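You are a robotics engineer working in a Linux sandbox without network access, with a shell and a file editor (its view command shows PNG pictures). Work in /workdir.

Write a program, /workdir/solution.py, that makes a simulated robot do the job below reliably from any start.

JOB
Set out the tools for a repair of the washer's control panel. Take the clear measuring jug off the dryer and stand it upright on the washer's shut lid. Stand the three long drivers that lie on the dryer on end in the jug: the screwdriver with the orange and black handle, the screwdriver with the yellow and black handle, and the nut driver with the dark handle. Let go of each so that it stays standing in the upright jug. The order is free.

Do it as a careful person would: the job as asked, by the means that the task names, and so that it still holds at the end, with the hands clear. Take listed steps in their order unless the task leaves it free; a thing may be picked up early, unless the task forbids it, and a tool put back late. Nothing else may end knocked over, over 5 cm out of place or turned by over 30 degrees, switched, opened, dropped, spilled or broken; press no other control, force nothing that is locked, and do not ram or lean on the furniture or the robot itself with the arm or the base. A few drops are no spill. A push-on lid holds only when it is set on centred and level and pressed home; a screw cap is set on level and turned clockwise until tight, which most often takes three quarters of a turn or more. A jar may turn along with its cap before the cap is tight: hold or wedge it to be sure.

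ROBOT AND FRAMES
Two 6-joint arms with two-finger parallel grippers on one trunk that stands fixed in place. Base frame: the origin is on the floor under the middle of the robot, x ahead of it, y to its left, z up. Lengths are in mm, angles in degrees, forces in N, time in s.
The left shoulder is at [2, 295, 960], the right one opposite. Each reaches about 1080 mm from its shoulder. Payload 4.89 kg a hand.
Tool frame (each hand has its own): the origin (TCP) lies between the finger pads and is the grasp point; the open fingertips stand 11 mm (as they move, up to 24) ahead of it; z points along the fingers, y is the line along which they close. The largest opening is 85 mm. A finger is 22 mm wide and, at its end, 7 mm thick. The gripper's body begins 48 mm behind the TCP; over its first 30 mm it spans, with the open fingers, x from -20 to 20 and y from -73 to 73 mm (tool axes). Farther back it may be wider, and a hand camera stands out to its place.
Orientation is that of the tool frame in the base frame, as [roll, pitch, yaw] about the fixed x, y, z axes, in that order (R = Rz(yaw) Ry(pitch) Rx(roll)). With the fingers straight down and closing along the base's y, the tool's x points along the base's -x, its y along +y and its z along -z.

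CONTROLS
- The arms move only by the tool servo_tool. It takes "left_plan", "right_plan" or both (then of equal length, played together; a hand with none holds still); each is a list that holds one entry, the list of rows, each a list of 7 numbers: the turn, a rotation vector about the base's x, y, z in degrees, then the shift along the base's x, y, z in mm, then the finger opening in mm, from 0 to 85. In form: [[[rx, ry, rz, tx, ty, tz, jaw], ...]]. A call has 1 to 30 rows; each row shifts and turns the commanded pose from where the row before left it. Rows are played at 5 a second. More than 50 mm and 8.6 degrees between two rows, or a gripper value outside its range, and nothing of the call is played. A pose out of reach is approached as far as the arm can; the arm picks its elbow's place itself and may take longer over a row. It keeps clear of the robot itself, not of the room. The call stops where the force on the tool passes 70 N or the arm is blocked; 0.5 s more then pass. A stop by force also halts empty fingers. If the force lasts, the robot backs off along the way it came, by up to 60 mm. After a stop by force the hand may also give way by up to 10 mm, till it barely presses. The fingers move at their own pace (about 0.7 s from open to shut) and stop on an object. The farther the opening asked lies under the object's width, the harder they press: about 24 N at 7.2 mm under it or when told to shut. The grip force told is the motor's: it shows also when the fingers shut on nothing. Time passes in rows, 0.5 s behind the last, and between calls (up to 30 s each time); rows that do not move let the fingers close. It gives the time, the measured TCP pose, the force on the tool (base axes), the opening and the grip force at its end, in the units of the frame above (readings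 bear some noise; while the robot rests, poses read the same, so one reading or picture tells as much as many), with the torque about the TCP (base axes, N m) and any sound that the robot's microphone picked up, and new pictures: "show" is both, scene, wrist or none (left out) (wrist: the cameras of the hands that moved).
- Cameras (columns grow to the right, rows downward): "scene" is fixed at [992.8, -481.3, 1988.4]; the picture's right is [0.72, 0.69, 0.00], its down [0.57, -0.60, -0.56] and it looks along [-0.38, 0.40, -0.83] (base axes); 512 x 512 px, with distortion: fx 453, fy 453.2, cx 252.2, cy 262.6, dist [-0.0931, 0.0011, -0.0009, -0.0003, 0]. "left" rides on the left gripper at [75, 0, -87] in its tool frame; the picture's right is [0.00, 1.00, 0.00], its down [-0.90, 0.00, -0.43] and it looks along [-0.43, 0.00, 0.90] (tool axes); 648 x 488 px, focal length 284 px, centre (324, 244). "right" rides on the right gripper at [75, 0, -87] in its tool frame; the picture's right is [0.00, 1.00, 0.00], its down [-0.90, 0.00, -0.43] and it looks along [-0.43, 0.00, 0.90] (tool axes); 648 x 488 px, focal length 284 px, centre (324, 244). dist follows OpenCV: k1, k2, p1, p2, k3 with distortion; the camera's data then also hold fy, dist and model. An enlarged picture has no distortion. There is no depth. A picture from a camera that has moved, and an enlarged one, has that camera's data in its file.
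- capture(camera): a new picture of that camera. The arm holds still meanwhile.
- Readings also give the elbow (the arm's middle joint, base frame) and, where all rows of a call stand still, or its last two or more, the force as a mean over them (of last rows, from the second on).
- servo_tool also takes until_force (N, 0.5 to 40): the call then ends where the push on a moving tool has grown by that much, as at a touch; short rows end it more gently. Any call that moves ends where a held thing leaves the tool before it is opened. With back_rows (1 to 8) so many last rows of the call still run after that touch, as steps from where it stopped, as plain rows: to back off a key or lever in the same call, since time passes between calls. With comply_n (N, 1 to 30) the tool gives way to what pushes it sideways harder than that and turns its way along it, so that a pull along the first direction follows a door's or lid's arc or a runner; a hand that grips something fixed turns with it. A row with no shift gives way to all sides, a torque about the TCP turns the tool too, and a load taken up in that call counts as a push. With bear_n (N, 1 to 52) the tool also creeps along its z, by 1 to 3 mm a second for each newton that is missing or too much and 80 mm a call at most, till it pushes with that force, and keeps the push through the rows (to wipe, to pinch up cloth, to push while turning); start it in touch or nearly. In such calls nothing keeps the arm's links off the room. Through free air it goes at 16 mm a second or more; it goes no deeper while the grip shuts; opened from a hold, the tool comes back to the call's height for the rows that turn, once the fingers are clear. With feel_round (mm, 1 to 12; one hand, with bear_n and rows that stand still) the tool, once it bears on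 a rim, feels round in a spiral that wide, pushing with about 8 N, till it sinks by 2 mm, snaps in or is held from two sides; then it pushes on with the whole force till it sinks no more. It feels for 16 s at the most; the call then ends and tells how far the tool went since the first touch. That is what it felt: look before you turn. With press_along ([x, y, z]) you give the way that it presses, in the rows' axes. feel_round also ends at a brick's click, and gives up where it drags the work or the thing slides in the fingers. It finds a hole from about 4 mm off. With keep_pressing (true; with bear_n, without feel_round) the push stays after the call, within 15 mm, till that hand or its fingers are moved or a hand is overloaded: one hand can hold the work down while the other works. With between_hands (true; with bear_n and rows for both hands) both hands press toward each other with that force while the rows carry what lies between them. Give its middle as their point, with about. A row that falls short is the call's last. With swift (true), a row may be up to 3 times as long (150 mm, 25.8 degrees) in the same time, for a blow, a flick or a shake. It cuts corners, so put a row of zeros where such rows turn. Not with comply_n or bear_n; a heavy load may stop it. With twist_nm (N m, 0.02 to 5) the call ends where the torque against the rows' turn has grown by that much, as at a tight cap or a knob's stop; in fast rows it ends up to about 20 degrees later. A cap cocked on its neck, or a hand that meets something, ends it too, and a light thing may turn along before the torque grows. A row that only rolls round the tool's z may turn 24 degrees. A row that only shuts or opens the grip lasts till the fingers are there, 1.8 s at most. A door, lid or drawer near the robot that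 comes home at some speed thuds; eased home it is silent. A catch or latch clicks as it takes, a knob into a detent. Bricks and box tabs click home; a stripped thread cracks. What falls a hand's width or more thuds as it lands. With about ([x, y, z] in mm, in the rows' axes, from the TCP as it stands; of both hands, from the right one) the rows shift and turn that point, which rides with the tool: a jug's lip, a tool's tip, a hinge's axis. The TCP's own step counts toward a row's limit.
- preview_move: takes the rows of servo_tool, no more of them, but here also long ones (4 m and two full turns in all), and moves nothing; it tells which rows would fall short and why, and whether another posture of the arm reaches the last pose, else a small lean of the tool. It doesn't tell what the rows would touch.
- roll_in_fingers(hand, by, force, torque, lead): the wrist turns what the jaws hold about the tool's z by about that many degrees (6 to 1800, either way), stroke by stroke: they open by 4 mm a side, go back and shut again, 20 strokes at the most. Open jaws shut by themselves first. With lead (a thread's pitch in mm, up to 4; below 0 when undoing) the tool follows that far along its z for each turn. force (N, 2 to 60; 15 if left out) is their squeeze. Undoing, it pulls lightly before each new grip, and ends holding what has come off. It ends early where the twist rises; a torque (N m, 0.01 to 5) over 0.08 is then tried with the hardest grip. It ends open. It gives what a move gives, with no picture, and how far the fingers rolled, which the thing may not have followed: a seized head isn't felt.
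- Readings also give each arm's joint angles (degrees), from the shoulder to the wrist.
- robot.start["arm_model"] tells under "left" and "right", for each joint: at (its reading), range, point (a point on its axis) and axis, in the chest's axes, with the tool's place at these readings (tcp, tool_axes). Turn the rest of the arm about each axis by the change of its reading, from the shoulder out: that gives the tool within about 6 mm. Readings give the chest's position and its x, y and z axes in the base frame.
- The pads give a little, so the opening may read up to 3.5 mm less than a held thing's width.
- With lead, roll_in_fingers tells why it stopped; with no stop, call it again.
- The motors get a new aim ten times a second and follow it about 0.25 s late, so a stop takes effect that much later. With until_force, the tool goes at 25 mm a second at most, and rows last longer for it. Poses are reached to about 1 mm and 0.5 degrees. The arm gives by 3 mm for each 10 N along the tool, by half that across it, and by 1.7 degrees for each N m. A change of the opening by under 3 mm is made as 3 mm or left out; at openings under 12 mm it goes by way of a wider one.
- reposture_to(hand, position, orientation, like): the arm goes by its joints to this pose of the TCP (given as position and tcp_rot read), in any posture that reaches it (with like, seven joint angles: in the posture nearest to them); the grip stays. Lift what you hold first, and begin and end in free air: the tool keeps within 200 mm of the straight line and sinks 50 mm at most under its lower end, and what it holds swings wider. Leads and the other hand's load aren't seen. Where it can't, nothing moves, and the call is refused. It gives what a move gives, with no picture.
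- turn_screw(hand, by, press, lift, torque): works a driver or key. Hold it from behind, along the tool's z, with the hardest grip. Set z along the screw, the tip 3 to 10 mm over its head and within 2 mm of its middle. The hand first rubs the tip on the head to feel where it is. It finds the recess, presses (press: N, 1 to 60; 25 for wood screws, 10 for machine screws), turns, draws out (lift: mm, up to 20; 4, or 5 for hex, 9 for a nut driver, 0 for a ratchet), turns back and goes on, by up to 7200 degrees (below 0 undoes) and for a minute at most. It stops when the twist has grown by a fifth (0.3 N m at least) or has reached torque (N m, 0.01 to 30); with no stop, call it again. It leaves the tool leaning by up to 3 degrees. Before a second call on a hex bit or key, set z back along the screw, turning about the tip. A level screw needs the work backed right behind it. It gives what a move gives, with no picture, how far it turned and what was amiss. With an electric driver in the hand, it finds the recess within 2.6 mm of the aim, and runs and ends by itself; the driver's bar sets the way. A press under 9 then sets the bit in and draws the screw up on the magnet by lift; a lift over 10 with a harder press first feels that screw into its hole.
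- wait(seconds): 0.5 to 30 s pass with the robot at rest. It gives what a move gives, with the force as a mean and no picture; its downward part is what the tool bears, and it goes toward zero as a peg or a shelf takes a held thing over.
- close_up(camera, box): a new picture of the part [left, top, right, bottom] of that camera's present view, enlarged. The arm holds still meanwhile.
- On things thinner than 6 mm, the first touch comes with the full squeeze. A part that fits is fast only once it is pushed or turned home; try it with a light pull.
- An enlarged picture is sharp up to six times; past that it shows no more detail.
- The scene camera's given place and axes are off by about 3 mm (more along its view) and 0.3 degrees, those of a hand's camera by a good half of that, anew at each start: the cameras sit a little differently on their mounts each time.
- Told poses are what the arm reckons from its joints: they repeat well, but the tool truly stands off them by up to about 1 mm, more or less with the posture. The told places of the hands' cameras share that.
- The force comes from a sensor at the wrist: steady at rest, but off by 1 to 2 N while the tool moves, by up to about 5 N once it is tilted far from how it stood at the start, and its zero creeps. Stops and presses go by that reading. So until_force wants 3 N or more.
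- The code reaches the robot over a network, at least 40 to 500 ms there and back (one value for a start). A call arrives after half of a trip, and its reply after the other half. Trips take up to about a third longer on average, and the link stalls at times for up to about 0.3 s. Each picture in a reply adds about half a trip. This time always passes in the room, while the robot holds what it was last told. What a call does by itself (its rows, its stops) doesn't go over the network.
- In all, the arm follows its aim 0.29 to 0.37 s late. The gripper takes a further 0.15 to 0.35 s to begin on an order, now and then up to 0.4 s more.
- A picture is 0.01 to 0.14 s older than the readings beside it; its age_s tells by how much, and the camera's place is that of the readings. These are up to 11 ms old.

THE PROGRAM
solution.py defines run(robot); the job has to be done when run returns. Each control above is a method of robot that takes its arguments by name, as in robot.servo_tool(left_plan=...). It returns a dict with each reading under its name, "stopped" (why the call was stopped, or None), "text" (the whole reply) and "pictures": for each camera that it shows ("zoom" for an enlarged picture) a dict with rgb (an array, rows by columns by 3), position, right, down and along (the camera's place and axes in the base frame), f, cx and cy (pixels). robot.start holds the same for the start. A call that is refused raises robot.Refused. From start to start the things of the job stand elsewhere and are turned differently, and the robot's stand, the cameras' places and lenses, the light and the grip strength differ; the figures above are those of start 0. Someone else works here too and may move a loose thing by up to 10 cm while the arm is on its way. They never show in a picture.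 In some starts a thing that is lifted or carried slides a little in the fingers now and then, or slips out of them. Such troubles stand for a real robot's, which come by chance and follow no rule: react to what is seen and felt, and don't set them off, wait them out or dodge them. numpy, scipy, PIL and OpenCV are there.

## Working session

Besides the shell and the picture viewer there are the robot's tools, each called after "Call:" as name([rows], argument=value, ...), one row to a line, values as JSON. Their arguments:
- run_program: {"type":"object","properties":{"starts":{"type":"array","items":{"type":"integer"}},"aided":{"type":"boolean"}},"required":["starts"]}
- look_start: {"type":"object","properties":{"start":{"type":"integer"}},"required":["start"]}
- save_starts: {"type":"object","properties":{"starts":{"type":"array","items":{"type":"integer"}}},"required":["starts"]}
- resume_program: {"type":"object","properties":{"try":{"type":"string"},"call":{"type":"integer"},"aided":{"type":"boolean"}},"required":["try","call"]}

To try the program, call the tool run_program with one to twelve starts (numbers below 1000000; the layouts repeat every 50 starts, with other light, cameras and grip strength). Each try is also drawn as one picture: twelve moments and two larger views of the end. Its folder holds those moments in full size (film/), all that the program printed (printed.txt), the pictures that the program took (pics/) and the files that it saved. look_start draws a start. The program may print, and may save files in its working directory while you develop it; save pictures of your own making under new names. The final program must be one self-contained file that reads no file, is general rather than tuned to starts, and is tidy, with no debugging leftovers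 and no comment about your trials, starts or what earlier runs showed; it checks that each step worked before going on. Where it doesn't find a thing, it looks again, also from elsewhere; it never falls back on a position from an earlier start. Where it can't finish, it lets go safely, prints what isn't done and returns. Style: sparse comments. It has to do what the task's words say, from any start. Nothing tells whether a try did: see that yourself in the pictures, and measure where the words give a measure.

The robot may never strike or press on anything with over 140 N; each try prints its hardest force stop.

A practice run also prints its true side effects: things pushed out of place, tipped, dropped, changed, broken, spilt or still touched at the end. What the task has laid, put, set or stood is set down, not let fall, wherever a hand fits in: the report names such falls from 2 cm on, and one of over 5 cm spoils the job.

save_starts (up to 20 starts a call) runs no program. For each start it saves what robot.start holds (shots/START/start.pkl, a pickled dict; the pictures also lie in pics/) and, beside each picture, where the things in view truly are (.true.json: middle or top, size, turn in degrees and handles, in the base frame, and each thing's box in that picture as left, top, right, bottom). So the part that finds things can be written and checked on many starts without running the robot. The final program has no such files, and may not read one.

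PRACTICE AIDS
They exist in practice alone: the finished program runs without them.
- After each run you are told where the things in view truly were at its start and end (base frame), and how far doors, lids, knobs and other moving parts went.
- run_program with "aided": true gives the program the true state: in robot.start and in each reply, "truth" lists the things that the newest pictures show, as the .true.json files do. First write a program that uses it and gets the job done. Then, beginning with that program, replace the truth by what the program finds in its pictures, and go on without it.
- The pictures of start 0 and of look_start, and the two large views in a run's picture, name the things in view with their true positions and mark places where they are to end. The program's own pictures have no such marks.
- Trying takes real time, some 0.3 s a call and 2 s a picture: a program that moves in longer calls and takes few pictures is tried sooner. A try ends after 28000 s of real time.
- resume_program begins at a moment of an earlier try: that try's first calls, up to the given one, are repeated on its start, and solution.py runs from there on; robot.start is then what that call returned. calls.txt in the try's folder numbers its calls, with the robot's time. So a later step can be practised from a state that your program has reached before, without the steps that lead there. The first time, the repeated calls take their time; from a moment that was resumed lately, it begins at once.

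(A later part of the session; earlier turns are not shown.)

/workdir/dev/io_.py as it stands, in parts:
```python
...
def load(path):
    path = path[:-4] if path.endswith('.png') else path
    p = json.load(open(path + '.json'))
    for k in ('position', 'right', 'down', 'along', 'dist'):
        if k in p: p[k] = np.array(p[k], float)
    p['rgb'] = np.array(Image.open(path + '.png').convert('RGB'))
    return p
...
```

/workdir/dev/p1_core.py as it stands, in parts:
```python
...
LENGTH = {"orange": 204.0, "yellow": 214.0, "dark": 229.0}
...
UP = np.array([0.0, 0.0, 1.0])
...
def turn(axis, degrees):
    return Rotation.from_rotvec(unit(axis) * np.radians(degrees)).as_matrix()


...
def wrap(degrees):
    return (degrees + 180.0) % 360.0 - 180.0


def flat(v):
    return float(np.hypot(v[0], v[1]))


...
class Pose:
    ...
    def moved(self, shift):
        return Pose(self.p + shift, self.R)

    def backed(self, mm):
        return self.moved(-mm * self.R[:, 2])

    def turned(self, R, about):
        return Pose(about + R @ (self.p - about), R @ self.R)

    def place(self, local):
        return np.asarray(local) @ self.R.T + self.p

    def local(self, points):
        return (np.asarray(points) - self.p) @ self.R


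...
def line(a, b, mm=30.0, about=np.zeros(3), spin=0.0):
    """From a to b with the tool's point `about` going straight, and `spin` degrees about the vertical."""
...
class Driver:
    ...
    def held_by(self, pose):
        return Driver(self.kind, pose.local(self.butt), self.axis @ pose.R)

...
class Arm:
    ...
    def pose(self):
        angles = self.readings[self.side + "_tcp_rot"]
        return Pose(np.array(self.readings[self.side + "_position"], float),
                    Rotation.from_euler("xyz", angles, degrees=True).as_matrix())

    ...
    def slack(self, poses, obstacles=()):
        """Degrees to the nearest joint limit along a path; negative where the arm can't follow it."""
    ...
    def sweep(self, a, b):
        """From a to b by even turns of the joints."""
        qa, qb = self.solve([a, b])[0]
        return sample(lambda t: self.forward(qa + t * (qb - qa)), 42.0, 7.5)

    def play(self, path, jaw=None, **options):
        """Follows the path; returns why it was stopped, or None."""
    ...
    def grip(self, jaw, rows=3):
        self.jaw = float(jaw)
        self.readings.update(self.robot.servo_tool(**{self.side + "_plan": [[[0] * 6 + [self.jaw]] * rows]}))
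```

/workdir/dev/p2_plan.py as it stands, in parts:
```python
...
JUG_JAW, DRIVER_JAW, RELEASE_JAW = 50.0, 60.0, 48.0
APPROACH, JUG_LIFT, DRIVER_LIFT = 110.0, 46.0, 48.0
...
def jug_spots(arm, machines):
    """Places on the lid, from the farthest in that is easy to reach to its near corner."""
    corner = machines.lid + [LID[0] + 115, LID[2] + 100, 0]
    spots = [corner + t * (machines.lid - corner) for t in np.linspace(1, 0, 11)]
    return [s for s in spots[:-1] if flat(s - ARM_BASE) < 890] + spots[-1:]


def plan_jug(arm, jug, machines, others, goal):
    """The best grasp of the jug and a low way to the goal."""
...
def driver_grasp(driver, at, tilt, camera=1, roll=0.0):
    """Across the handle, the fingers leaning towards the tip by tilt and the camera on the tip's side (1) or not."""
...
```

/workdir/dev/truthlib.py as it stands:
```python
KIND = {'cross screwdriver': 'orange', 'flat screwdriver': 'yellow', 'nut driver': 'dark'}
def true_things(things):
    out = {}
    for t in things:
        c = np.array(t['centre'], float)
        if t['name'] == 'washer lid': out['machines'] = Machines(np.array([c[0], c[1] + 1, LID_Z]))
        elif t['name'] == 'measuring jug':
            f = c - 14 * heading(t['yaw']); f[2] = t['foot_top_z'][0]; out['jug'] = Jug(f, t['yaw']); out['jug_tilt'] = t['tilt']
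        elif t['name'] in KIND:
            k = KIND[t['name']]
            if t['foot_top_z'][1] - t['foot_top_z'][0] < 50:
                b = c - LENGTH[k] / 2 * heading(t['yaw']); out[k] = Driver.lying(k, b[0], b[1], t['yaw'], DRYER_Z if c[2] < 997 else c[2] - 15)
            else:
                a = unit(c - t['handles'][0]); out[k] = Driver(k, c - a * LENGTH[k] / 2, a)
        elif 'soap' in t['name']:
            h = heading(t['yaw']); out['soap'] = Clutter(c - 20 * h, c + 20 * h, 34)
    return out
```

Call:
run_program(starts=[0,1,2,3,4,5], aided=true)

```text
start 0: the program ran to its end; ended at 208 s after 121 calls; force stops 0; side effects: none; picture: runs/005_start0/film.png
truly, at the start (base frame, mm): measuring jug middle [919.0, -155.0, 1044.0], turned 96.0 degrees; washer lid middle [683.0, 449.0, 985.0], turned to -0.0 degrees (shut 0.0, open 104.0); cross screwdriver middle [797.0, -23.0, 987.0], turned 77.0 degrees; flat screwdriver middle [629.0, -14.0, 987.0], turned -151.0 degrees; nut driver middle [653.0, -359.0, 987.0], turned -129.0 degrees
truly, at the end (base frame, mm): measuring jug middle [607.0, 287.0, 1064.0], turned 80.0 degrees; washer lid middle [683.0, 449.0, 985.0], turned to -0.0 degrees (shut 0.0, open 104.0); cross screwdriver middle [623.0, 256.0, 1094.0], turned 180.0 degrees; flat screwdriver middle [601.0, 293.0, 1097.0], turned -58.0 degrees; nut driver middle [590.0, 239.0, 1100.0], turned 98.0 degrees
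truly, parts that move: washer lid turns from 0 (shut) to 104 (open) degrees: -0 at the start, -0 to -0 on the way, -0 at the end; dryer wrinkle care dial turns from 0 (shut) to 60 (open) degrees: 0 at the start, 0 to 0 on the way, 0 at the end; dryer timer dial turns from 0 (shut) to 180 (open) degrees: -0 at the start, -0 to -0 on the way, -0 at the end; dryer heat dial turns from 0 (shut) to 120 (open) degrees: 0 at the start, 0 to 0 on the way, 0 at the end; dryer start button slides from 0 (shut) to 5 (open) mm: -0 at the start, -0 to -0 on the way, -0 at the end; washer start button slides from 0 (shut) to 5 (open) mm: -0 at the start, -0 to -0 on the way, -0 at the end; washer cycle dial turns from 0 (shut) to 250 (open) degrees: -0 at the start, -0 to -0 on the way, -0 at the end; dryer drum turns from 0 (shut) to 360 (open) degrees: 0 at the start, 0 to 0 on the way, 0 at the end
shut jug t 28.4 stop None w 6.0 F [-1.  -0.5  1.3] []
dz [-0.3  0.5  0.5] True
Jug(foot=array([604.8, 274.2, 992. ]), yaw=81.0) 0
shut orange t 62.5 stop None w 33.5 F [-1.7 -0.9 -0.3] []
short -0.3 True
open t 86.4 stop None w 48.4 F [-1.7 -0.2 -0.1] []
   plan lean 17 -8 is [('orange', 21, 3)] [604.8 274.2 992. ] 0
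shut yellow t 105.5 stop None w 33.1 F [1.  0.1 0.6] []
shift dz [-0.2  0.1  0.1]
shut yellow t 130.7 stop None w 33.5 F [ 3.1 -0.6 -0.8] []
short 1.8 True
open t 155.6 stop None w 48.8 F [ 0.8 -0.8 -0.8] []
   plan lean 22 127 is [('orange', 21, 3), ('yellow', 24, 120)] [604.8 274.2 992. ] 0
shut dark t 170.2 stop None w 33.5 F [1.2 0.2 0.9] []
short 3.3 True
open t 197.9 stop None w 48.8 F [-0.5 -1.4 -2.1] []
   plan lean 22 -83 is [('orange', 20, 0), ('yellow', 24, 120), ('dark', 25, -82)] [604.6 273.2 992. ] 0

start 1: the program ran to its end; ended at 221 s after 109 calls; force stops 0; side effects: none; picture: runs/005_start1/film.png
truly, at the start (base frame, mm): measuring jug middle [878.0, -120.0, 1044.0], turned 97.0 degrees; washer lid middle [733.0, 499.0, 985.0], turned to -0.0 degrees (shut 0.0, open 104.0); cross screwdriver middle [761.0, 21.0, 987.0], turned -3.0 degrees; flat screwdriver middle [650.0, -178.0, 987.0], turned 69.0 degrees; nut driver middle [651.0, -431.0, 987.0], turned 121.0 degrees
truly, at the end (base frame, mm): measuring jug middle [660.0, 337.0, 1064.0], turned 64.0 degrees; washer lid middle [733.0, 499.0, 985.0], turned to -0.0 degrees (shut 0.0, open 104.0); cross screwdriver middle [629.0, 333.0, 1094.0], turned -36.0 degrees; flat screwdriver middle [674.0, 314.0, 1096.0], turned 133.0 degrees; nut driver middle [639.0, 284.0, 1104.0], turned 45.0 degrees
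truly, parts that move: washer lid turns from 0 (shut) to 104 (open) degrees: -0 at the start, -0 to -0 on the way, -0 at the end; dryer timer dial turns from 0 (shut) to 180 (open) degrees: -0 at the start, -0 to -0 on the way, -0 at the end; dryer wrinkle care dial turns from 0 (shut) to 60 (open) degrees: 0 at the start, 0 to 0 on the way, 0 at the end; dryer heat dial turns from 0 (shut) to 120 (open) degrees: 0 at the start, 0 to 0 on the way, 0 at the end; dryer start button slides from 0 (shut) to 5 (open) mm: -0 at the start, -0 to -0 on the way, -0 at the end; washer start button slides from 0 (shut) to 5 (open) mm: -0 at the start, -0 to -0 on the way, -0 at the end; washer cycle dial turns from 0 (shut) to 250 (open) degrees: 0 at the start, 0 to 0 on the way, 0 at the end; dryer door turns from 0 (shut) to 115 (open) degrees: 0 at the start, 0 to 0 on the way, 0 at the end
shut jug t 34.8 stop None w 6.3 F [-0.2  0.3  0. ] []
dz [ 0.3  0.9 -0.1] True
Jug(foot=array([653.9, 324.4, 992. ]), yaw=64.0) 0
shut orange t 72.6 stop None w 33.6 F [-1.   0.9  0.4] []
short 1.3 True
open t 100.7 stop None w 48.3 F [-0.9  1.8  0.2] []
   plan lean 18 156 is [('orange', 17, 147)] [653.9 324.4 992. ] 0
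shut yellow t 125.2 stop None w 33.6 F [-0.5  0.6  0.4] []
short 3.3 True
open t 155.1 stop None w 48.7 F [-0.2  1.1 -0.2] []
   plan lean 22 -54 is [('orange', 17, 147), ('yellow', 21, -45)] [653.9 324.4 992. ] 0
shut dark t 174.5 stop None w 33.6 F [-0.1  0.   0.2] []
short 9.8 True
open t 208.2 stop None w 48.3 F [0.1 1.5 0.4] []
   plan lean 17 -129 is [('orange', 18, 144), ('yellow', 21, -47), ('dark', 19, -135)] [653.9 324.4 992. ] 0

start 2: the program ran to its end; ended at 197 s after 122 calls; force stops 0; side effects: none; picture: runs/005_start2/film.png
truly, at the start (base frame, mm): measuring jug middle [799.0, -197.0, 1044.0], turned -105.0 degrees; washer lid middle [683.0, 349.0, 985.0], turned to -0.0 degrees (shut 0.0, open 104.0); cross screwdriver middle [690.0, -114.0, 987.0], turned -90.0 degrees; flat screwdriver middle [526.0, -119.0, 987.0], turned -57.0 degrees; nut driver middle [576.0, -360.0, 987.0], turned -151.0 degrees
truly, at the end (base frame, mm): measuring jug middle [634.0, 234.0, 1064.0], turned -103.0 degrees; washer lid middle [683.0, 349.0, 985.0], turned to -0.0 degrees (shut 0.0, open 104.0); cross screwdriver middle [637.0, 254.0, 1085.0], turned -93.0 degrees; flat screwdriver middle [606.0, 250.0, 1099.0], turned -51.0 degrees; nut driver middle [642.0, 228.0, 1097.0], turned 91.0 degrees
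truly, parts that move: washer lid turns from 0 (shut) to 104 (open) degrees: -0 at the start, -0 to -0 on the way, -0 at the end; dryer heat dial turns from 0 (shut) to 120 (open) degrees: 0 at the start, 0 to 0 on the way, 0 at the end; dryer wrinkle care dial turns from 0 (shut) to 60 (open) degrees: 0 at the start, 0 to 0 on the way, 0 at the end; dryer timer dial turns from 0 (shut) to 180 (open) degrees: -0 at the start, -0 to -0 on the way, -0 at the end; washer start button slides from 0 (shut) to 5 (open) mm: -0 at the start, -0 to -0 on the way, -0 at the end; washer cycle dial turns from 0 (shut) to 250 (open) degrees: 0 at the start, 0 to 0 on the way, 0 at the end; washer temperature dial turns from 0 (shut) to 120 (open) degrees: 0 at the start, 0 to 0 on the way, 0 at the end; dryer start button slides from 0 (shut) to 5 (open) mm: -0 at the start, -0 to -0 on the way, -0 at the end
shut jug t 27.6 stop None w 5.2 F [ 0.6 -0.2  0.4] []
dz [ 0.3 -0.3  0.1] True
Jug(foot=array([637.1, 245.6, 992. ]), yaw=-103.0) 0
shut orange t 56.0 stop None w 33.1 F [0.7 0.5 0.2] []
shift dz [0.2 0.2 0.4]
shut orange t 77.4 stop None w 33.7 F [-1.1  0.   1.5] []
short 1.6 True
open t 100.8 stop None w 48.1 F [ 0.  -0.6  0.8] []
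   plan lean 11 109 is [('orange', 36, 87)] [637.1 247.6 992. ] 0
shut yellow t 121.0 stop None w 33.7 F [-1.1  0.5  1.1] []
short 3.0 True
open t 146.1 stop None w 48.4 F [-0.2 -0.8  1.1] []
   plan lean 17 139 is [('orange', 36, 87), ('yellow', 18, 129)] [637.1 247.6 992. ] 0
shut dark t 160.0 stop None w 33.7 F [-0.3  1.4 -0.2] []
short 4.3 True
open t 188.1 stop None w 48.4 F [-0.6 -1.   0.7] []
   plan lean 22 -86 is [('orange', 36, 88), ('yellow', 18, 129), ('dark', 27, -90)] [637.1 247.6 992. ] 0

start 3: the program ran to its end; ended at 286 s after 167 calls; force stops 0; side effects: none; picture: runs/005_start3/film.png
truly, at the start (base frame, mm): measuring jug middle [804.0, -160.0, 1044.0], turned 36.0 degrees; washer lid middle [733.0, 349.0, 985.0], turned to -0.0 degrees (shut 0.0, open 104.0); cross screwdriver middle [790.0, -334.0, 987.0], turned -172.0 degrees; flat screwdriver middle [660.0, -150.0, 987.0], turned -90.0 degrees; nut driver middle [561.0, -171.0, 987.0], turned -97.0 degrees
truly, at the end (base frame, mm): measuring jug middle [687.0, 216.0, 1064.0], turned 6.0 degrees; washer lid middle [733.0, 349.0, 985.0], turned to -0.0 degrees (shut 0.0, open 104.0); cross screwdriver middle [662.0, 214.0, 1082.0], turned -2.0 degrees; flat screwdriver middle [666.0, 242.0, 1097.0], turned -68.0 degrees; nut driver middle [674.0, 182.0, 1104.0], turned 61.0 degrees
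truly, parts that move: washer lid turns from 0 (shut) to 104 (open) degrees: -0 at the start, -0 to -0 on the way, -0 at the end; dryer wrinkle care dial turns from 0 (shut) to 60 (open) degrees: 0 at the start, 0 to 0 on the way, 0 at the end; dryer heat dial turns from 0 (shut) to 120 (open) degrees: 0 at the start, 0 to 0 on the way, 0 at the end; dryer timer dial turns from 0 (shut) to 180 (open) degrees: -0 at the start, -0 to -0 on the way, -0 at the end; washer start button slides from 0 (shut) to 5 (open) mm: -0 at the start, -0 to -0 on the way, -0 at the end; dryer start button slides from 0 (shut) to 5 (open) mm: -0 at the start, -0 to -0 on the way, -0 at the end; washer cycle dial turns from 0 (shut) to 250 (open) degrees: -0 at the start, -0 to -0 on the way, -0 at the end; dryer drum turns from 0 (shut) to 360 (open) degrees: 0 at the start, 0 to 0 on the way, 0 at the end
.9] []
!!SLID jug measuring jug 16 23 [-3.  -1.4  2.1] [687.0, 211.0, 1090.0] 3 tcp [ 683.8  152.7 1150.8]
jug t 35.8 stop None w 4.4 F [-0.3 -0.5 -0.7] []
dz [ 0.3 -0.2  3.2] True
Jug(foot=array([675., 210., 992.]), yaw=4.0) 0
shut orange t 58.1 stop None w 33.3 F [-0.3  0.6  0.1] []
shift dz [-0.2 -0.1  1.1]
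shut orange t 82.6 stop None w 33.3 F [-1.8 -0.3  0.5] []
!!SLID level cross screwdriver 0 20 [-10.7   6.7  56.4] [837.0, -299.0, 987.0] 22 tcp [ 772.5 -206.2 1047.5]
level t 85.6 stop stopped in row 8 (right hand): the held thing left the tool; the commanded pose is now the measured one w 0.0 F [-2.  -1.5  0.2] []
!!MOVED lost cross screwdriver [ 851. -339.  987.] [ 837. -299.  987.] -55.0 22 tcp [ 747.5 -174.4 1091.5] 90.2
shut orange t 108.5 stop None w 33.5 F [-2.2 -0.3  0.4] []
!!SLID level cross screwdriver 0 18 [-30.5   2.5  35.9] [807.0, -231.0, 988.0] 3 tcp [ 751.5 -168.1 1046.6]
level t 111.7 stop stopped in row 8 (right hand): the held thing left the tool; the commanded pose is now the measured one w 0.0 F [-2.2 -1.2  0. ] []
!!MOVED lost cross screwdriver [ 837. -299.  987.] [ 802. -236.  987.] -51.0 22 tcp [ 723.4 -138.2 1089.9] 116.3
shut orange t 135.1 stop None w 33.5 F [-2.7 -1.   0.2] []
!!SLID up cross screwdriver 8 25 [-5.9  0.3  6. ] [689.0, 156.0, 1233.0] 71 tcp [ 645.9  186.5 1297.9]
up t 146.2 stop None w 32.0 F [-1.4 -1.9  0.6] []
short 2.7 True
open t 161.1 stop None w 48.1 F [-1.7 -1.7  1.7] []
   plan lean 11 121 is [('orange', 30, 170)] [675. 210. 992.] 0
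shut yellow t 181.7 stop None w 33.5 F [-1.6  0.4 -0.5] []
!!SLID level flat screwdriver 8 16 [-24.3  41.6  40.8] [689.0, -55.0, 989.0] 54 tcp [ 631.4   24.9 1048.6]
level t 186.9 stop stopped in row 7 (right hand): the held thing left the tool; the commanded pose is now the measured one w 0.0 F [-1.9 -1.4  0.8] []
!!MOVED lost flat screwdriver [ 660. -150.  987.] [688. -59. 988.] -38.0 65 tcp [ 600.1   42.1 1097.7] 191.5
shut yellow t 210.6 stop None w 34.3 F [-2.1  2.3  3.2] []
short -0.1 True
open t 236.1 stop None w 47.6 F [-2.1 -2.   1.4] []
   plan lean 18 106 is [('orange', 30, 168), ('yellow', 16, 107)] [675. 210. 992.] 0
shut dark t 250.6 stop None w 33.3 F [-1.6  0.3 -0.3] []
short 3.4 True
open t 276.1 stop None w 48.4 F [-1.4 -2.4  1.4] []
!!MOVED stood cross screwdriver [ 661.  200. 1081.] [ 662.  214. 1082.] -2.0 105 tcp [ 598.1   87.  1226.9] 278.6
   plan lean 22 -119 is [('orange', 31, 176), ('yellow', 16, 111), ('dark', 20, -119)] [673.1 214.5 992. ] 0

start 4: the program ran to its end; ended at 345 s after 212 calls; force stops 0; side effects: none; picture: runs/005_start4/film.png
truly, at the start (base frame, mm): measuring jug middle [830.0, -256.0, 1044.0], turned -91.0 degrees; washer lid middle [683.0, 349.0, 985.0], turned to -0.0 degrees (shut 0.0, open 104.0); cross screwdriver middle [824.0, -79.0, 987.0], turned 11.0 degrees; flat screwdriver middle [593.0, -106.0, 987.0], turned -27.0 degrees; nut driver middle [561.0, -371.0, 987.0], turned -24.0 degrees
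truly, at the end (base frame, mm): measuring jug middle [633.0, 235.0, 1064.0], turned -105.0 degrees; washer lid middle [683.0, 349.0, 985.0], turned to -0.0 degrees (shut 0.0, open 104.0); cross screwdriver middle [614.0, 264.0, 1095.0], turned -82.0 degrees; flat screwdriver middle [657.0, 251.0, 1097.0], turned 160.0 degrees; nut driver middle [613.0, 231.0, 1106.0], turned 5.0 degrees
truly, parts that move: washer lid turns from 0 (shut) to 104 (open) degrees: -0 at the start, -0 to -0 on the way, -0 at the end; dryer wrinkle care dial turns from 0 (shut) to 60 (open) degrees: 0 at the start, 0 to 0 on the way, 0 at the end; dryer timer dial turns from 0 (shut) to 180 (open) degrees: -0 at the start, -0 to -0 on the way, -0 at the end; dryer heat dial turns from 0 (shut) to 120 (open) degrees: 0 at the start, 0 to 0 on the way, 0 at the end; dryer start button slides from 0 (shut) to 5 (open) mm: -0 at the start, -0 to -0 on the way, -0 at the end; washer start button slides from 0 (shut) to 5 (open) mm: -0 at the start, -0 to -0 on the way, -0 at the end; washer cycle dial turns from 0 (shut) to 250 (open) degrees: -0 at the start, -0 to -0 on the way, -0 at the end; washer temperature dial turns from 0 (shut) to 120 (open) degrees: 0 at the start, 0 to 0 on the way, 0 at the end
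812.0, -143.0, 987.0] 0 tcp [ 741.4 -103.5 1045.6]
level t 89.3 stop stopped in row 5 (right hand): the held thing left the tool; the commanded pose is now the measured one w 0.0 F [-0.2  0.4 -0.8] []
shut orange t 111.4 stop None w 33.6 F [-0.2  0.2  0.1] []
short 1.7 True
open t 134.3 stop None w 48.6 F [1.  0.1 0.7] []
   plan lean 17 109 is [('orange', 19, 96)] [636.6 248.5 992. ] 0
shut yellow t 154.5 stop None w 33.6 F [-0.3  0.4 -0.3] []
!!SLID level flat screwdriver 24 50 [-31.9  -6.8  34.3] [586.0, -196.0, 988.0] 16 tcp [ 654.6 -142.5 1046.7]
level t 164.3 stop stopped in row 4 (right hand): the held thing left the tool; the commanded pose is now the measured one w 0.0 F [-1.8  0.8  0.1] []
!!MOVED lost flat screwdriver [ 593. -106.  987.] [ 585. -195.  987.] -133.0 22 tcp [ 661.9 -137.4 1056.7] 167.5
shut yellow t 182.3 stop None w 33.9 F [-1.5  0.4  0.5] []
!!SLID level flat screwdriver 0 27 [-20.3  -4.5  46.2] [591.0, -195.0, 987.0] 0 tcp [ 639.4 -120.8 1049. ]
level t 185.0 stop stopped in row 7 (right hand): the held thing left the tool; the commanded pose is now the measured one w 0.0 F [-1.2 -0.2  0.3] []
shut yellow t 203.0 stop None w 33.2 F [-1.1  1.3  0.8] []
shift dz [ 0.9 -0.2 -0.1]
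shut yellow t 223.2 stop None w 33.6 F [-1.6  0.7 -0.1] []
!!SLID level flat screwdriver 32 37 [-73.6 -19.8  -4. ] [624.0, -77.0, 988.0] 1 tcp [ 651.5  -98.2 1047.5]
level t 235.1 stop stopped in row 5 (right hand): the held thing left the tool; the commanded pose is now the measured one w 0.0 F [0.6 0.2 0.9] []
!!MOVED lost flat screwdriver [ 610. -228.  987.] [625. -77. 987.] 105.0 0 tcp [ 664.5 -137.  1091.8] 239.0
shut yellow t 253.3 stop None w 33.6 F [1.1 0.5 0.9] []
short 0.9 True
open t 273.2 stop None w 47.9 F [1.4 0.7 0.8] []
   plan lean 22 -26 is [('orange', 20, 96), ('yellow', 24, -19)] [636.6 248.5 992. ] 0
shut dark t 287.2 stop None w 33.6 F [-0.1  1.2 -0.4] []
!!SLID level nut driver 8 19 [-26.2  80.6  51.3] [590.0, -282.0, 981.0] 165 tcp [ 543.  -153.4 1048. ]
level t 291.3 stop stopped in row 5 (right hand): the held thing left the tool; the commanded pose is now the measured one w 0.0 F [ 0.2 -0.2 -0.2] []
!!MOVED lost nut driver [ 561. -371.  987.] [ 590. -282.  981.] -29.0 169 tcp [ 508.6 -130.9 1092.2] 295.0
shut dark t 313.1 stop None w 33.9 F [ 0.   0.5 -0.5] []
short 5.5 True
open t 336.0 stop None w 47.9 F [1.6 0.4 1. ] []
   plan lean 22 -176 is [('orange', 20, 99), ('yellow', 24, -19), ('dark', 23, -174)] [636.6 248.5 992. ] 0

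start 5: the program ran to its end; ended at 258 s after 134 calls; force stops 0; side effects: none; picture: runs/005_start5/film.png
truly, at the start (base frame, mm): measuring jug middle [896.0, -336.0, 1044.0], turned 69.0 degrees; washer lid middle [683.0, 299.0, 985.0], turned to -0.0 degrees (shut 0.0, open 104.0); cross screwdriver middle [760.0, -230.0, 987.0], turned -90.0 degrees; flat screwdriver middle [668.0, -282.0, 987.0], turned 81.0 degrees; nut driver middle [552.0, -495.0, 987.0], turned 77.0 degrees
truly, at the end (base frame, mm): measuring jug middle [654.0, 248.0, 1064.0], turned 89.0 degrees; washer lid middle [683.0, 299.0, 985.0], turned to -0.0 degrees (shut 0.0, open 104.0); cross screwdriver middle [633.0, 251.0, 1095.0], turned -80.0 degrees; flat screwdriver middle [674.0, 236.0, 1097.0], turned 158.0 degrees; nut driver middle [635.0, 216.0, 1099.0], turned -2.0 degrees
truly, parts that move: washer lid turns from 0 (shut) to 104 (open) degrees: -0 at the start, -0 to -0 on the way, -0 at the end; dryer wrinkle care dial turns from 0 (shut) to 60 (open) degrees: 0 at the start, 0 to 0 on the way, 0 at the end; dryer timer dial turns from 0 (shut) to 180 (open) degrees: -0 at the start, -0 to -0 on the way, -0 at the end; dryer heat dial turns from 0 (shut) to 120 (open) degrees: 0 at the start, 0 to 0 on the way, 0 at the end; dryer start button slides from 0 (shut) to 5 (open) mm: -0 at the start, -0 to -0 on the way, -0 at the end; washer start button slides from 0 (shut) to 5 (open) mm: -0 at the start, -0 to -0 on the way, -0 at the end; washer cycle dial turns from 0 (shut) to 250 (open) degrees: 0 at the start, 0 to 0 on the way, 0 at the end; washer temperature dial turns from 0 (shut) to 120 (open) degrees: 0 at the start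, 0 to 0 on the way, 0 at the end
shut jug t 33.2 stop None w 5.2 F [ 1.  -0.2 -0.3] []
dz [ 0.4 -0.1  2. ] True
Jug(foot=array([653.8, 234. , 992. ]), yaw=89.0) 0
shut orange t 69.7 stop None w 33.5 F [-1.2  0.9 -0.2] []
!!SLID level cross screwdriver 0 14 [-0.3 -9.3 55. ] [749.0, -192.0, 987.0] 0 tcp [ 712.3  -92.9 1048.1]
level t 72.6 stop stopped in row 8 (right hand): the held thing left the tool; the commanded pose is now the measured one w 15.6 F [-0.9  1.  -0.3] []
!!MOVED lost cross screwdriver [ 760. -230.  987.] [ 749. -192.  987.] -79.0 0 tcp [ 704.5  -65.6 1100.8] 77.9
shut orange t 97.6 stop None w 33.5 F [-2.   1.7 -0.5] []
short 1.7 True
open t 126.7 stop None w 48.1 F [ 2.6  1.1 -2.4] []
   plan lean 17 108 is [('orange', 18, 100)] [653.8 234.  992. ] 0
shut yellow t 150.5 stop None w 33.5 F [ 2.5 -0.4 -2. ] []
!!SLID down flat screwdriver 0 14 [3.  0.1 2.7] [700.0, 225.0, 1167.0] 79 tcp [ 724.   202.5 1251.7]
down t 170.1 stop None w 32.0 F [ 2.9  0.1 -2.7] []
short 4.4 True
open t 179.7 stop None w 48.1 F [ 3.   0.3 -1.9] []
   plan lean 22 -27 is [('orange', 18, 100), ('yellow', 24, -21)] [653.8 234.  992. ] 0
!!MOVED in dark nut driver [ 552. -495.  987.] [ 622. -553.  988.] 29.0 23 tcp [ 527.4 -603.6 1018.1] 195.6
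in t 195.6 stop stopped in row 3 (right hand): the force on the tool changed by as much as was asked; the commanded pose now lies on the row's line, as far along as t w 60.3 F [ 2.4  0.  -0.6] []
shut dark t 210.8 stop None w 33.5 F [ 2.3  0.8 -1.9] []
short 1.6 True
open t 245.7 stop None w 48.4 F [ 3.6  1.2 -3.4] []
   plan lean 22 -177 is [('orange', 18, 97), ('yellow', 24, -21), ('dark', 26, 178)] [653.8 234.  992. ] 0
```

```bash
cd /workdir; head -12 runs/005_start3/printed.txt | cut -c1-220; echo; head -14 runs/005_start4/printed.txt | cut -c1-220; python3 - <<'EOF'
import json
for s in (3,4,5):
    for e in json.load(open(f'/workdir/runs/005_start{s}/log.json')):
        if e['tag'].startswith(('pre_',)) :
            n={'orange':'cross screwdriver','yellow':'flat screwdriver','dark':'nut driver'}[e['tag'][4:]]
            t=[t for t in e['truth'] if t['name']==n][0]
            print(s,e['tag'],t['centre'],t['size'],t['yaw'],t['tilt'],t['foot_top_z'],t['handles'])
EOF
```

```text
shut jug t 28.3 stop None w 5.2 F [-0.2 -0.9  0.9] []
!!SLID jug measuring jug 16 23 [-3.  -1.4  2.1] [687.0, 211.0, 1090.0] 3 tcp [ 683.8  152.7 1150.8]
jug t 35.8 stop None w 4.4 F [-0.3 -0.5 -0.7] []
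dz [ 0.3 -0.2  3.2] True
Jug(foot=array([675., 210., 992.]), yaw=4.0) 0
shut orange t 58.1 stop None w 33.3 F [-0.3  0.6  0.1] []
shift dz [-0.2 -0.1  1.1]
shut orange t 82.6 stop None w 33.3 F [-1.8 -0.3  0.5] []
!!SLID level cross screwdriver 0 20 [-10.7   6.7  56.4] [837.0, -299.0, 987.0] 22 tcp [ 772.5 -206.2 1047.5]
level t 85.6 stop stopped in row 8 (right hand): the held thing left the tool; the commanded pose is now the measured one w 0.0 F [-2.  -1.5  0.2] []
!!MOVED lost cross screwdriver [ 851. -339.  987.] [ 837. -299.  987.] -55.0 22 tcp [ 747.5 -174.4 1091.5] 90.2
shut orange t 108.5 stop None w 33.5 F [-2.2 -0.3  0.4] []

!!MOVED injug measuring jug [ 830. -256. 1044.] [ 871. -218. 1044.] -90.0 0 tcp [ 774.1 -247.4 1104.8] 24.2
in t 24.2 stop None w 50.4 F [0.1 0.7 0.1] []
shut jug t 35.7 stop None w 5.2 F [0.6 0.7 1.1] []
dz [-0.3  0.4  3.4] True
Jug(foot=array([636.6, 248.5, 992. ]), yaw=-105.0) 0
shut orange t 63.5 stop None w 32.9 F [-1.   0.6  0.4] []
shift dz [ 0.2 -0.2  0.5]
shut orange t 87.2 stop None w 33.6 F [ 0.   0.5 -0.5] []
!!SLID level cross screwdriver 0 13 [-32.8  -2.4  33.8] [812.0, -143.0, 987.0] 0 tcp [ 741.4 -103.5 1045.6]
level t 89.3 stop stopped in row 5 (right hand): the held thing left the tool; the commanded pose is now the measured one w 0.0 F [-0.2  0.4 -0.8] []
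shut orange t 111.4 stop None w 33.6 F [-0.2  0.2  0.1] []
short 1.7 True
open t 134.3 stop None w 48.6 F [1.  0.1 0.7] []
   plan lean 17 109 is [('orange', 19, 96)] [636.6 248.5 992. ] 0
3 pre_orange [790.0, -334.0, 987.0] [204.0, 34.0, 31.0] -172.0 0 [972.0, 1003.0] [[846.0, -326.0, 987.0]]
3 pre_orange [851.0, -339.0, 987.0] [204.0, 34.0, 31.0] -60.0 0 [972.0, 1003.0] [[823.0, -290.0, 987.0]]
3 pre_orange [837.0, -299.0, 987.0] [204.0, 34.0, 31.0] -55.0 22 [966.0, 1008.0] [[804.0, -253.0, 987.0]]
3 pre_orange [802.0, -236.0, 987.0] [204.0, 34.0, 31.0] -51.0 22 [966.0, 1008.0] [[766.0, -192.0, 987.0]]
3 pre_yellow [660.0, -150.0, 987.0] [214.0, 34.0, 31.0] -90.0 0 [972.0, 1003.0] [[660.0, -90.0, 987.0]]
3 pre_yellow [687.0, -59.0, 988.0] [214.0, 34.0, 31.0] -38.0 65 [961.0, 1015.0] [[640.0, -21.0, 985.0]]
3 pre_dark [561.0, -171.0, 987.0] [229.0, 34.0, 30.0] -97.0 0 [972.0, 1002.0] [[569.0, -104.0, 987.0]]
4 pre_orange [824.0, -79.0, 987.0] [204.0, 34.0, 31.0] 11.0 0 [972.0, 1003.0] [[769.0, -90.0, 987.0]]
4 pre_orange [812.0, -146.0, 987.0] [204.0, 34.0, 31.0] -31.0 0 [972.0, 1003.0] [[764.0, -117.0, 987.0]]
4 pre_orange [812.0, -143.0, 987.0] [204.0, 34.0, 31.0] -32.0 0 [972.0, 1003.0] [[765.0, -113.0, 987.0]]
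4 pre_yellow [593.0, -106.0, 987.0] [214.0, 34.0, 31.0] -27.0 0 [972.0, 1003.0] [[539.0, -79.0, 987.0]]
4 pre_yellow [585.0, -195.0, 987.0] [214.0, 34.0, 31.0] -133.0 22 [966.0, 1008.0] [[626.0, -151.0, 987.0]]
4 pre_yellow [591.0, -195.0, 987.0] [214.0, 34.0, 31.0] -135.0 0 [972.0, 1003.0] [[633.0, -152.0, 987.0]]
4 pre_yellow [610.0, -228.0, 987.0] [214.0, 34.0, 31.0] -91.0 0 [972.0, 1003.0] [[612.0, -167.0, 987.0]]
4 pre_yellow [625.0, -77.0, 987.0] [214.0, 34.0, 31.0] 105.0 0 [972.0, 1003.0] [[640.0, -135.0, 987.0]]
4 pre_dark [561.0, -371.0, 987.0] [229.0, 34.0, 30.0] -24.0 0 [972.0, 1002.0] [[499.0, -344.0, 987.0]]
4 pre_dark [589.0, -283.0, 981.0] [229.0, 34.0, 30.0] -28.0 157 [952.0, 1010.0] [[529.0, -252.0, 987.0]]
5 pre_orange [760.0, -230.0, 987.0] [204.0, 34.0, 31.0] -90.0 0 [972.0, 1003.0] [[760.0, -174.0, 987.0]]
5 pre_orange [749.0, -192.0, 987.0] [204.0, 34.0, 31.0] -79.0 0 [972.0, 1003.0] [[738.0, -136.0, 987.0]]
5 pre_yellow [668.0, -282.0, 987.0] [214.0, 34.0, 31.0] 81.0 0 [972.0, 1003.0] [[658.0, -342.0, 987.0]]
5 pre_dark [552.0, -495.0, 987.0] [229.0, 34.0, 30.0] 77.0 0 [972.0, 1002.0] [[536.0, -561.0, 987.0]]
5 pre_dark [625.0, -558.0, 987.0] [229.0, 34.0, 30.0] 29.0 0 [972.0, 1002.0] [[566.0, -592.0, 987.0]]
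5 pre_dark [625.0, -558.0, 987.0] [229.0, 34.0, 30.0] 29.0 0 [972.0, 1002.0] [[566.0, -592.0, 987.0]]
```

```bash
cd /workdir/dev; cat > exp_grasp.py <<'EOF'

def run(robot):
    np.set_printoptions(suppress=True, precision=1)
    out = open('notes.txt', 'w')
    rd = dict(robot.start); R = Arm(robot, 'right', rd)
    T = true_things(rd['truth']); M = T['machines']
    k, name = 'dark', 'nut driver'
    def raw(): return [t for t in rd['truth'] if t['name'] == name][0]
    def inhand():
        t = raw(); h = R.pose.local(t['handles'][0]); c = R.pose.local(t['centre']); a = c - h
        return np.array([h[0], h[2], np.degrees(np.arctan2(a[2], a[0]))])
    home = np.array([M.lid[0] - 60, M.lid[1] - 800, 0])
    tally = {}
    for trial in range(15):
        at, tilt = [(31, 43), (66, 0), (55, 40)][trial % 3]
        for _ in range(3):
            D = true_things(rd['truth'])[k]
            g = driver_grasp(D, at, tilt)
            if R.slack([g, g.backed(100), g.moved(50 * UP)]) < 0: g = driver_grasp(D, at, min(tilt, 25), -1)
            R.play(R.sweep(R.pose, g.backed(100)), 60); R.play(line(R.pose, g, 12), until_force=8)
            if flat(true_things(rd['truth'])[k].butt - D.butt) < 5: break
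            R.play(line(R.pose, R.pose.backed(100)))
        R.grip(0); ref = inhand(); held = D.held_by(g); mid = held.at(70)
        a = g.moved(48 * UP)
        b = a.turned(turn(UP, wrap(-70 - D.yaw)), a.p); b = b.moved((home - b.place(mid)) * [1, 1, 0])
        c = b.moved([0, 150, 0])
        path = line(g, a, 10) + line(a, b, 26, mid) + (line(b, c, 26) + line(c, b, 26)) * 2
        res = 'held'
        for i in range(0, len(path), 6):
            st = R.play(path[i:i + 6]); now = inhand()
            if np.abs(now - ref).max() > 2.5: print(trial, at, tilt, 'row', i, 'from', ref, 'to', now, R.width, file=out); ref = now; res = 'slid'
            if st or R.width < 5: res = 'lost'; break
        tally.setdefault((at, tilt), []).append(res)
        if res != 'lost': R.play(line(R.pose, R.pose.moved(-46 * UP), 5), until_force=4)
        R.grip(60); R.play(line(R.pose, R.pose.backed(100)))
        rd.update(robot.capture(camera='right'))
        if not any(t['name'] == name for t in rd['truth']): rd.update(robot.capture(camera='scene'))
    print(tally); out.close()
EOF
cat p1_core.py p2_plan.py truthlib.py exp_grasp.py > ../solution.py
```

```text
(no output)
```

Call:
run_program(starts=[4], aided=true)

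```text
start 4: the program ran to its end; ended at 328 s after 163 calls; force stops 0; side effects: none; picture: runs/006_start4/film.png
truly, at the start (base frame, mm): measuring jug middle [830.0, -256.0, 1044.0], turned -91.0 degrees; washer lid middle [683.0, 349.0, 985.0], turned to -0.0 degrees (shut 0.0, open 104.0); cross screwdriver middle [824.0, -79.0, 987.0], turned 11.0 degrees; flat screwdriver middle [593.0, -106.0, 987.0], turned -27.0 degrees; nut driver middle [561.0, -371.0, 987.0], turned -24.0 degrees
truly, at the end (base frame, mm): measuring jug middle [888.0, -234.0, 1044.0], turned -96.0 degrees; washer lid middle [683.0, 349.0, 985.0], turned to -0.0 degrees (shut 0.0, open 104.0); cross screwdriver middle [824.0, -79.0, 987.0], turned 11.0 degrees; flat screwdriver middle [593.0, -106.0, 987.0], turned -27.0 degrees; nut driver middle [619.0, -498.0, 984.0], turned -57.0 degrees; laundry soap bar middle [752.0, -460.0, 987.0], turned -92.0 degrees; dryer timer dial middle [1004.0, -396.0, 1058.0], turned to -0.0 degrees (shut 0.0, open 180.0); dryer wrinkle care dial middle [1004.0, -256.0, 1058.0], turned to 0.0 degrees (shut 0.0, open 60.0)
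truly, parts that move: washer lid turns from 0 (shut) to 104 (open) degrees: -0 at the start, -0 to -0 on the way, -0 at the end; dryer door turns from 0 (shut) to 115 (open) degrees: 0 at the start, 0 to 0 on the way, 0 at the end; dryer timer dial turns from 0 (shut) to 180 (open) degrees: -0 at the start, -0 to -0 on the way, -0 at the end; dryer wrinkle care dial turns from 0 (shut) to 60 (open) degrees: 0 at the start, 0 to 0 on the way, 0 at the end; dryer heat dial turns from 0 (shut) to 120 (open) degrees: 0 at the start, 0 to 0 on the way, 0 at the end; washer start button slides from 0 (shut) to 5 (open) mm: -0 at the start, -0 to -0 on the way, -0 at the end
{(31, 43): ['lost', 'held', 'held', 'held', 'lost'], (66, 0): ['held', 'held', 'lost', 'held', 'held'], (55, 40): ['held', 'lost', 'lost', 'lost', 'lost']}
```

```bash
cd /workdir; cat runs/006_start4/notes.txt; ls dev runs
```

```text
0 31 43 row 0 from [11.4 26.6 42.8] to [-19.4  58.1  43. ] 0.0
5 55 40 row 24 from [-6.3 11.6 39.7] to [-56.7  29.1  45.3] 0.0
7 66 0 row 6 from [-20.2  11.6   5. ] to [70.7 59.1  6.1] 0.0
8 55 40 row 30 from [-6.3 13.3 45.1] to [-44.5  42.4  44.9] 0.0
11 55 40 row 12 from [-6.1 13.5 45. ] to [-78.7  14.   44.9] 0.0
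12 31 43 row 6 from [11.7 27.4 47.8] to [18.7 97.  46.7] 0.0
14 55 40 row 0 from [-6.3 11.3 43.5] to [-36.5  48.3  43.3] 0.0
dev:
exec_aided.py
exp_grasp.py
explore1.py
io_.py
kin.py
montage.py
p1_core.py
p2_plan.py
t1.py
t2.py
truthlib.py

runs:
003_start0
004_start22
005_start0
005_start1
005_start2
005_start3
005_start4
005_start5
006_start4
```

```bash
cd /workdir/dev; cat > exp_jug.py <<'EOF'

def run(robot):
    np.set_printoptions(suppress=True, precision=1)
    out = open('notes.txt', 'w')
    rd = dict(robot.start); R = Arm(robot, 'right', rd)
    T = true_things(rd['truth']); M = T['machines']
    def now(): T.update(true_things(rd['truth'])); return T['jug']
    start = T['jug'].foot.copy(); res_all = []
    for trial in range(12):
        for _ in range(3):
            J = now()
            if T['jug_tilt'] > 8: print('tilted', T['jug_tilt'], J, res_all); return
            goal = jug_spots(R, M)[0] if J.foot[2] < 980 else start
            grasp, lifted, path, down = plan_jug(R, J, M, [T[k] for k in LENGTH], goal)
            R.play(R.sweep(R.pose, grasp.backed(APPROACH)), JUG_JAW); R.play(line(R.pose, grasp, 12), until_force=8)
            if flat(now().foot - J.foot) < 5: break
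            R.play(line(R.pose, R.pose.backed(100)))
        R.grip(0); ref = R.pose.local(now().foot); res = 'held'
        path = line(R.pose, lifted, 10) + path
        for i in range(0, len(path), 6):
            st = R.play(path[i:i + 6]); cur = R.pose.local(now().foot)
            if np.abs(cur - ref).max() > 3: print(trial, 'row', i, cur - ref, 'foot', T['jug'], T['jug_tilt'], R.width, st, file=out); ref = cur; res = 'slid'
            if st or R.width < 1.5: res = 'lost'; break
        res_all.append(res)
        if res != 'lost': R.play(line(R.pose, down.moved(-10 * UP), 4), until_force=4)
        R.grip(JUG_JAW); R.play(line(R.pose, R.pose.backed(APPROACH), 15))
        rd.update(robot.capture(camera='right'))
        if not any('jug' in t['name'] for t in rd['truth']): rd.update(robot.capture(camera='scene'))
        print(trial, res, now(), T['jug_tilt'], file=out, flush=True)
    print(res_all)
EOF
cat p1_core.py p2_plan.py truthlib.py exp_jug.py > ../solution.py
```

```text
(no output)
```

Call:
run_program(starts=[4,3], aided=true)

```text
start 4: the program ran to its end; ended at 280 s after 148 calls; force stops 0; side effects: none; picture: runs/007_start4/film.png
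truly, at the start (base frame, mm): measuring jug middle [830.0, -256.0, 1044.0], turned -91.0 degrees; washer lid middle [683.0, 349.0, 985.0], turned to -0.0 degrees (shut 0.0, open 104.0); cross screwdriver middle [824.0, -79.0, 987.0], turned 11.0 degrees; flat screwdriver middle [593.0, -106.0, 987.0], turned -27.0 degrees; nut driver middle [561.0, -371.0, 987.0], turned -24.0 degrees
truly, at the end (base frame, mm): measuring jug middle [827.0, -243.0, 1044.0], turned -153.0 degrees; washer lid middle [683.0, 349.0, 985.0], turned to -0.0 degrees (shut 0.0, open 104.0); cross screwdriver middle [824.0, -79.0, 987.0], turned 11.0 degrees; flat screwdriver middle [593.0, -106.0, 987.0], turned -27.0 degrees; nut driver middle [561.0, -371.0, 987.0], turned -24.0 degrees; dryer heat dial middle [1004.0, -156.0, 1058.0], turned to 0.0 degrees (shut 0.0, open 120.0); dryer wrinkle care dial middle [1004.0, -256.0, 1058.0], turned to 0.0 degrees (shut 0.0, open 60.0); laundry soap bar middle [750.0, -459.0, 987.0], turned -90.0 degrees; dryer timer dial middle [1004.0, -396.0, 1058.0], turned to -0.0 degrees (shut 0.0, open 180.0); washer start button middle [962.0, 110.0, 1056.0], slid to -0.0 (shut 0.0, open 5.0)
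truly, parts that move: washer lid turns from 0 (shut) to 104 (open) degrees: -0 at the start, -0 to -0 on the way, -0 at the end; dryer wrinkle care dial turns from 0 (shut) to 60 (open) degrees: 0 at the start, 0 to 0 on the way, 0 at the end; dryer heat dial turns from 0 (shut) to 120 (open) degrees: 0 at the start, 0 to 0 on the way, 0 at the end; dryer timer dial turns from 0 (shut) to 180 (open) degrees: -0 at the start, -0 to -0 on the way, -0 at the end; washer start button slides from 0 (shut) to 5 (open) mm: -0 at the start, -0 to -0 on the way, -0 at the end; washer cycle dial turns from 0 (shut) to 250 (open) degrees: -0 at the start, -0 to -0 on the way, -0 at the end; washer temperature dial turns from 0 (shut) to 120 (open) degrees: 0 at the start, 0 to 0 on the way, 0 at the end
['slid', 'slid', 'slid', 'held', 'slid', 'slid', 'held', 'slid', 'slid', 'slid', 'held', 'slid']

start 3: the program ran to its end; ended at 303 s after 132 calls; force stops 0; side effects: none; picture: runs/007_start3/film.png
truly, at the start (base frame, mm): measuring jug middle [804.0, -160.0, 1044.0], turned 36.0 degrees; washer lid middle [733.0, 349.0, 985.0], turned to -0.0 degrees (shut 0.0, open 104.0); cross screwdriver middle [790.0, -334.0, 987.0], turned -172.0 degrees; flat screwdriver middle [660.0, -150.0, 987.0], turned -90.0 degrees; nut driver middle [561.0, -171.0, 987.0], turned -97.0 degrees
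truly, at the end (base frame, mm): measuring jug middle [811.0, -167.0, 1044.0], turned 3.0 degrees; washer lid middle [733.0, 349.0, 985.0], turned to -0.0 degrees (shut 0.0, open 104.0); cross screwdriver middle [790.0, -334.0, 987.0], turned -172.0 degrees; flat screwdriver middle [660.0, -150.0, 987.0], turned -90.0 degrees; nut driver middle [561.0, -171.0, 987.0], turned -97.0 degrees; laundry soap bar middle [800.0, -440.0, 987.0], turned -90.0 degrees; dryer wrinkle care dial middle [1054.0, -256.0, 1058.0], turned to 0.0 degrees (shut 0.0, open 60.0); dryer heat dial middle [1054.0, -156.0, 1058.0], turned to 0.0 degrees (shut 0.0, open 120.0); dryer timer dial middle [1054.0, -396.0, 1058.0], turned to -0.0 degrees (shut 0.0, open 180.0)
truly, parts that move: washer lid turns from 0 (shut) to 104 (open) degrees: -0 at the start, -0 to -0 on the way, -0 at the end; dryer wrinkle care dial turns from 0 (shut) to 60 (open) degrees: 0 at the start, 0 to 0 on the way, 0 at the end; dryer heat dial turns from 0 (shut) to 120 (open) degrees: 0 at the start, 0 to 0 on the way, 0 at the end; dryer timer dial turns from 0 (shut) to 180 (open) degrees: -0 at the start, -0 to -0 on the way, -0 at the end; washer start button slides from 0 (shut) to 5 (open) mm: -0 at the start, -0 to -0 on the way, -0 at the end; washer cycle dial turns from 0 (shut) to 250 (open) degrees: -0 at the start, -0 to -0 on the way, -0 at the end; dryer start button slides from 0 (shut) to 5 (open) mm: -0 at the start, -0 to -0 on the way, -0 at the end
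['slid', 'slid', 'held', 'slid', 'held', 'held', 'slid', 'held', 'slid', 'held', 'slid', 'slid']
```

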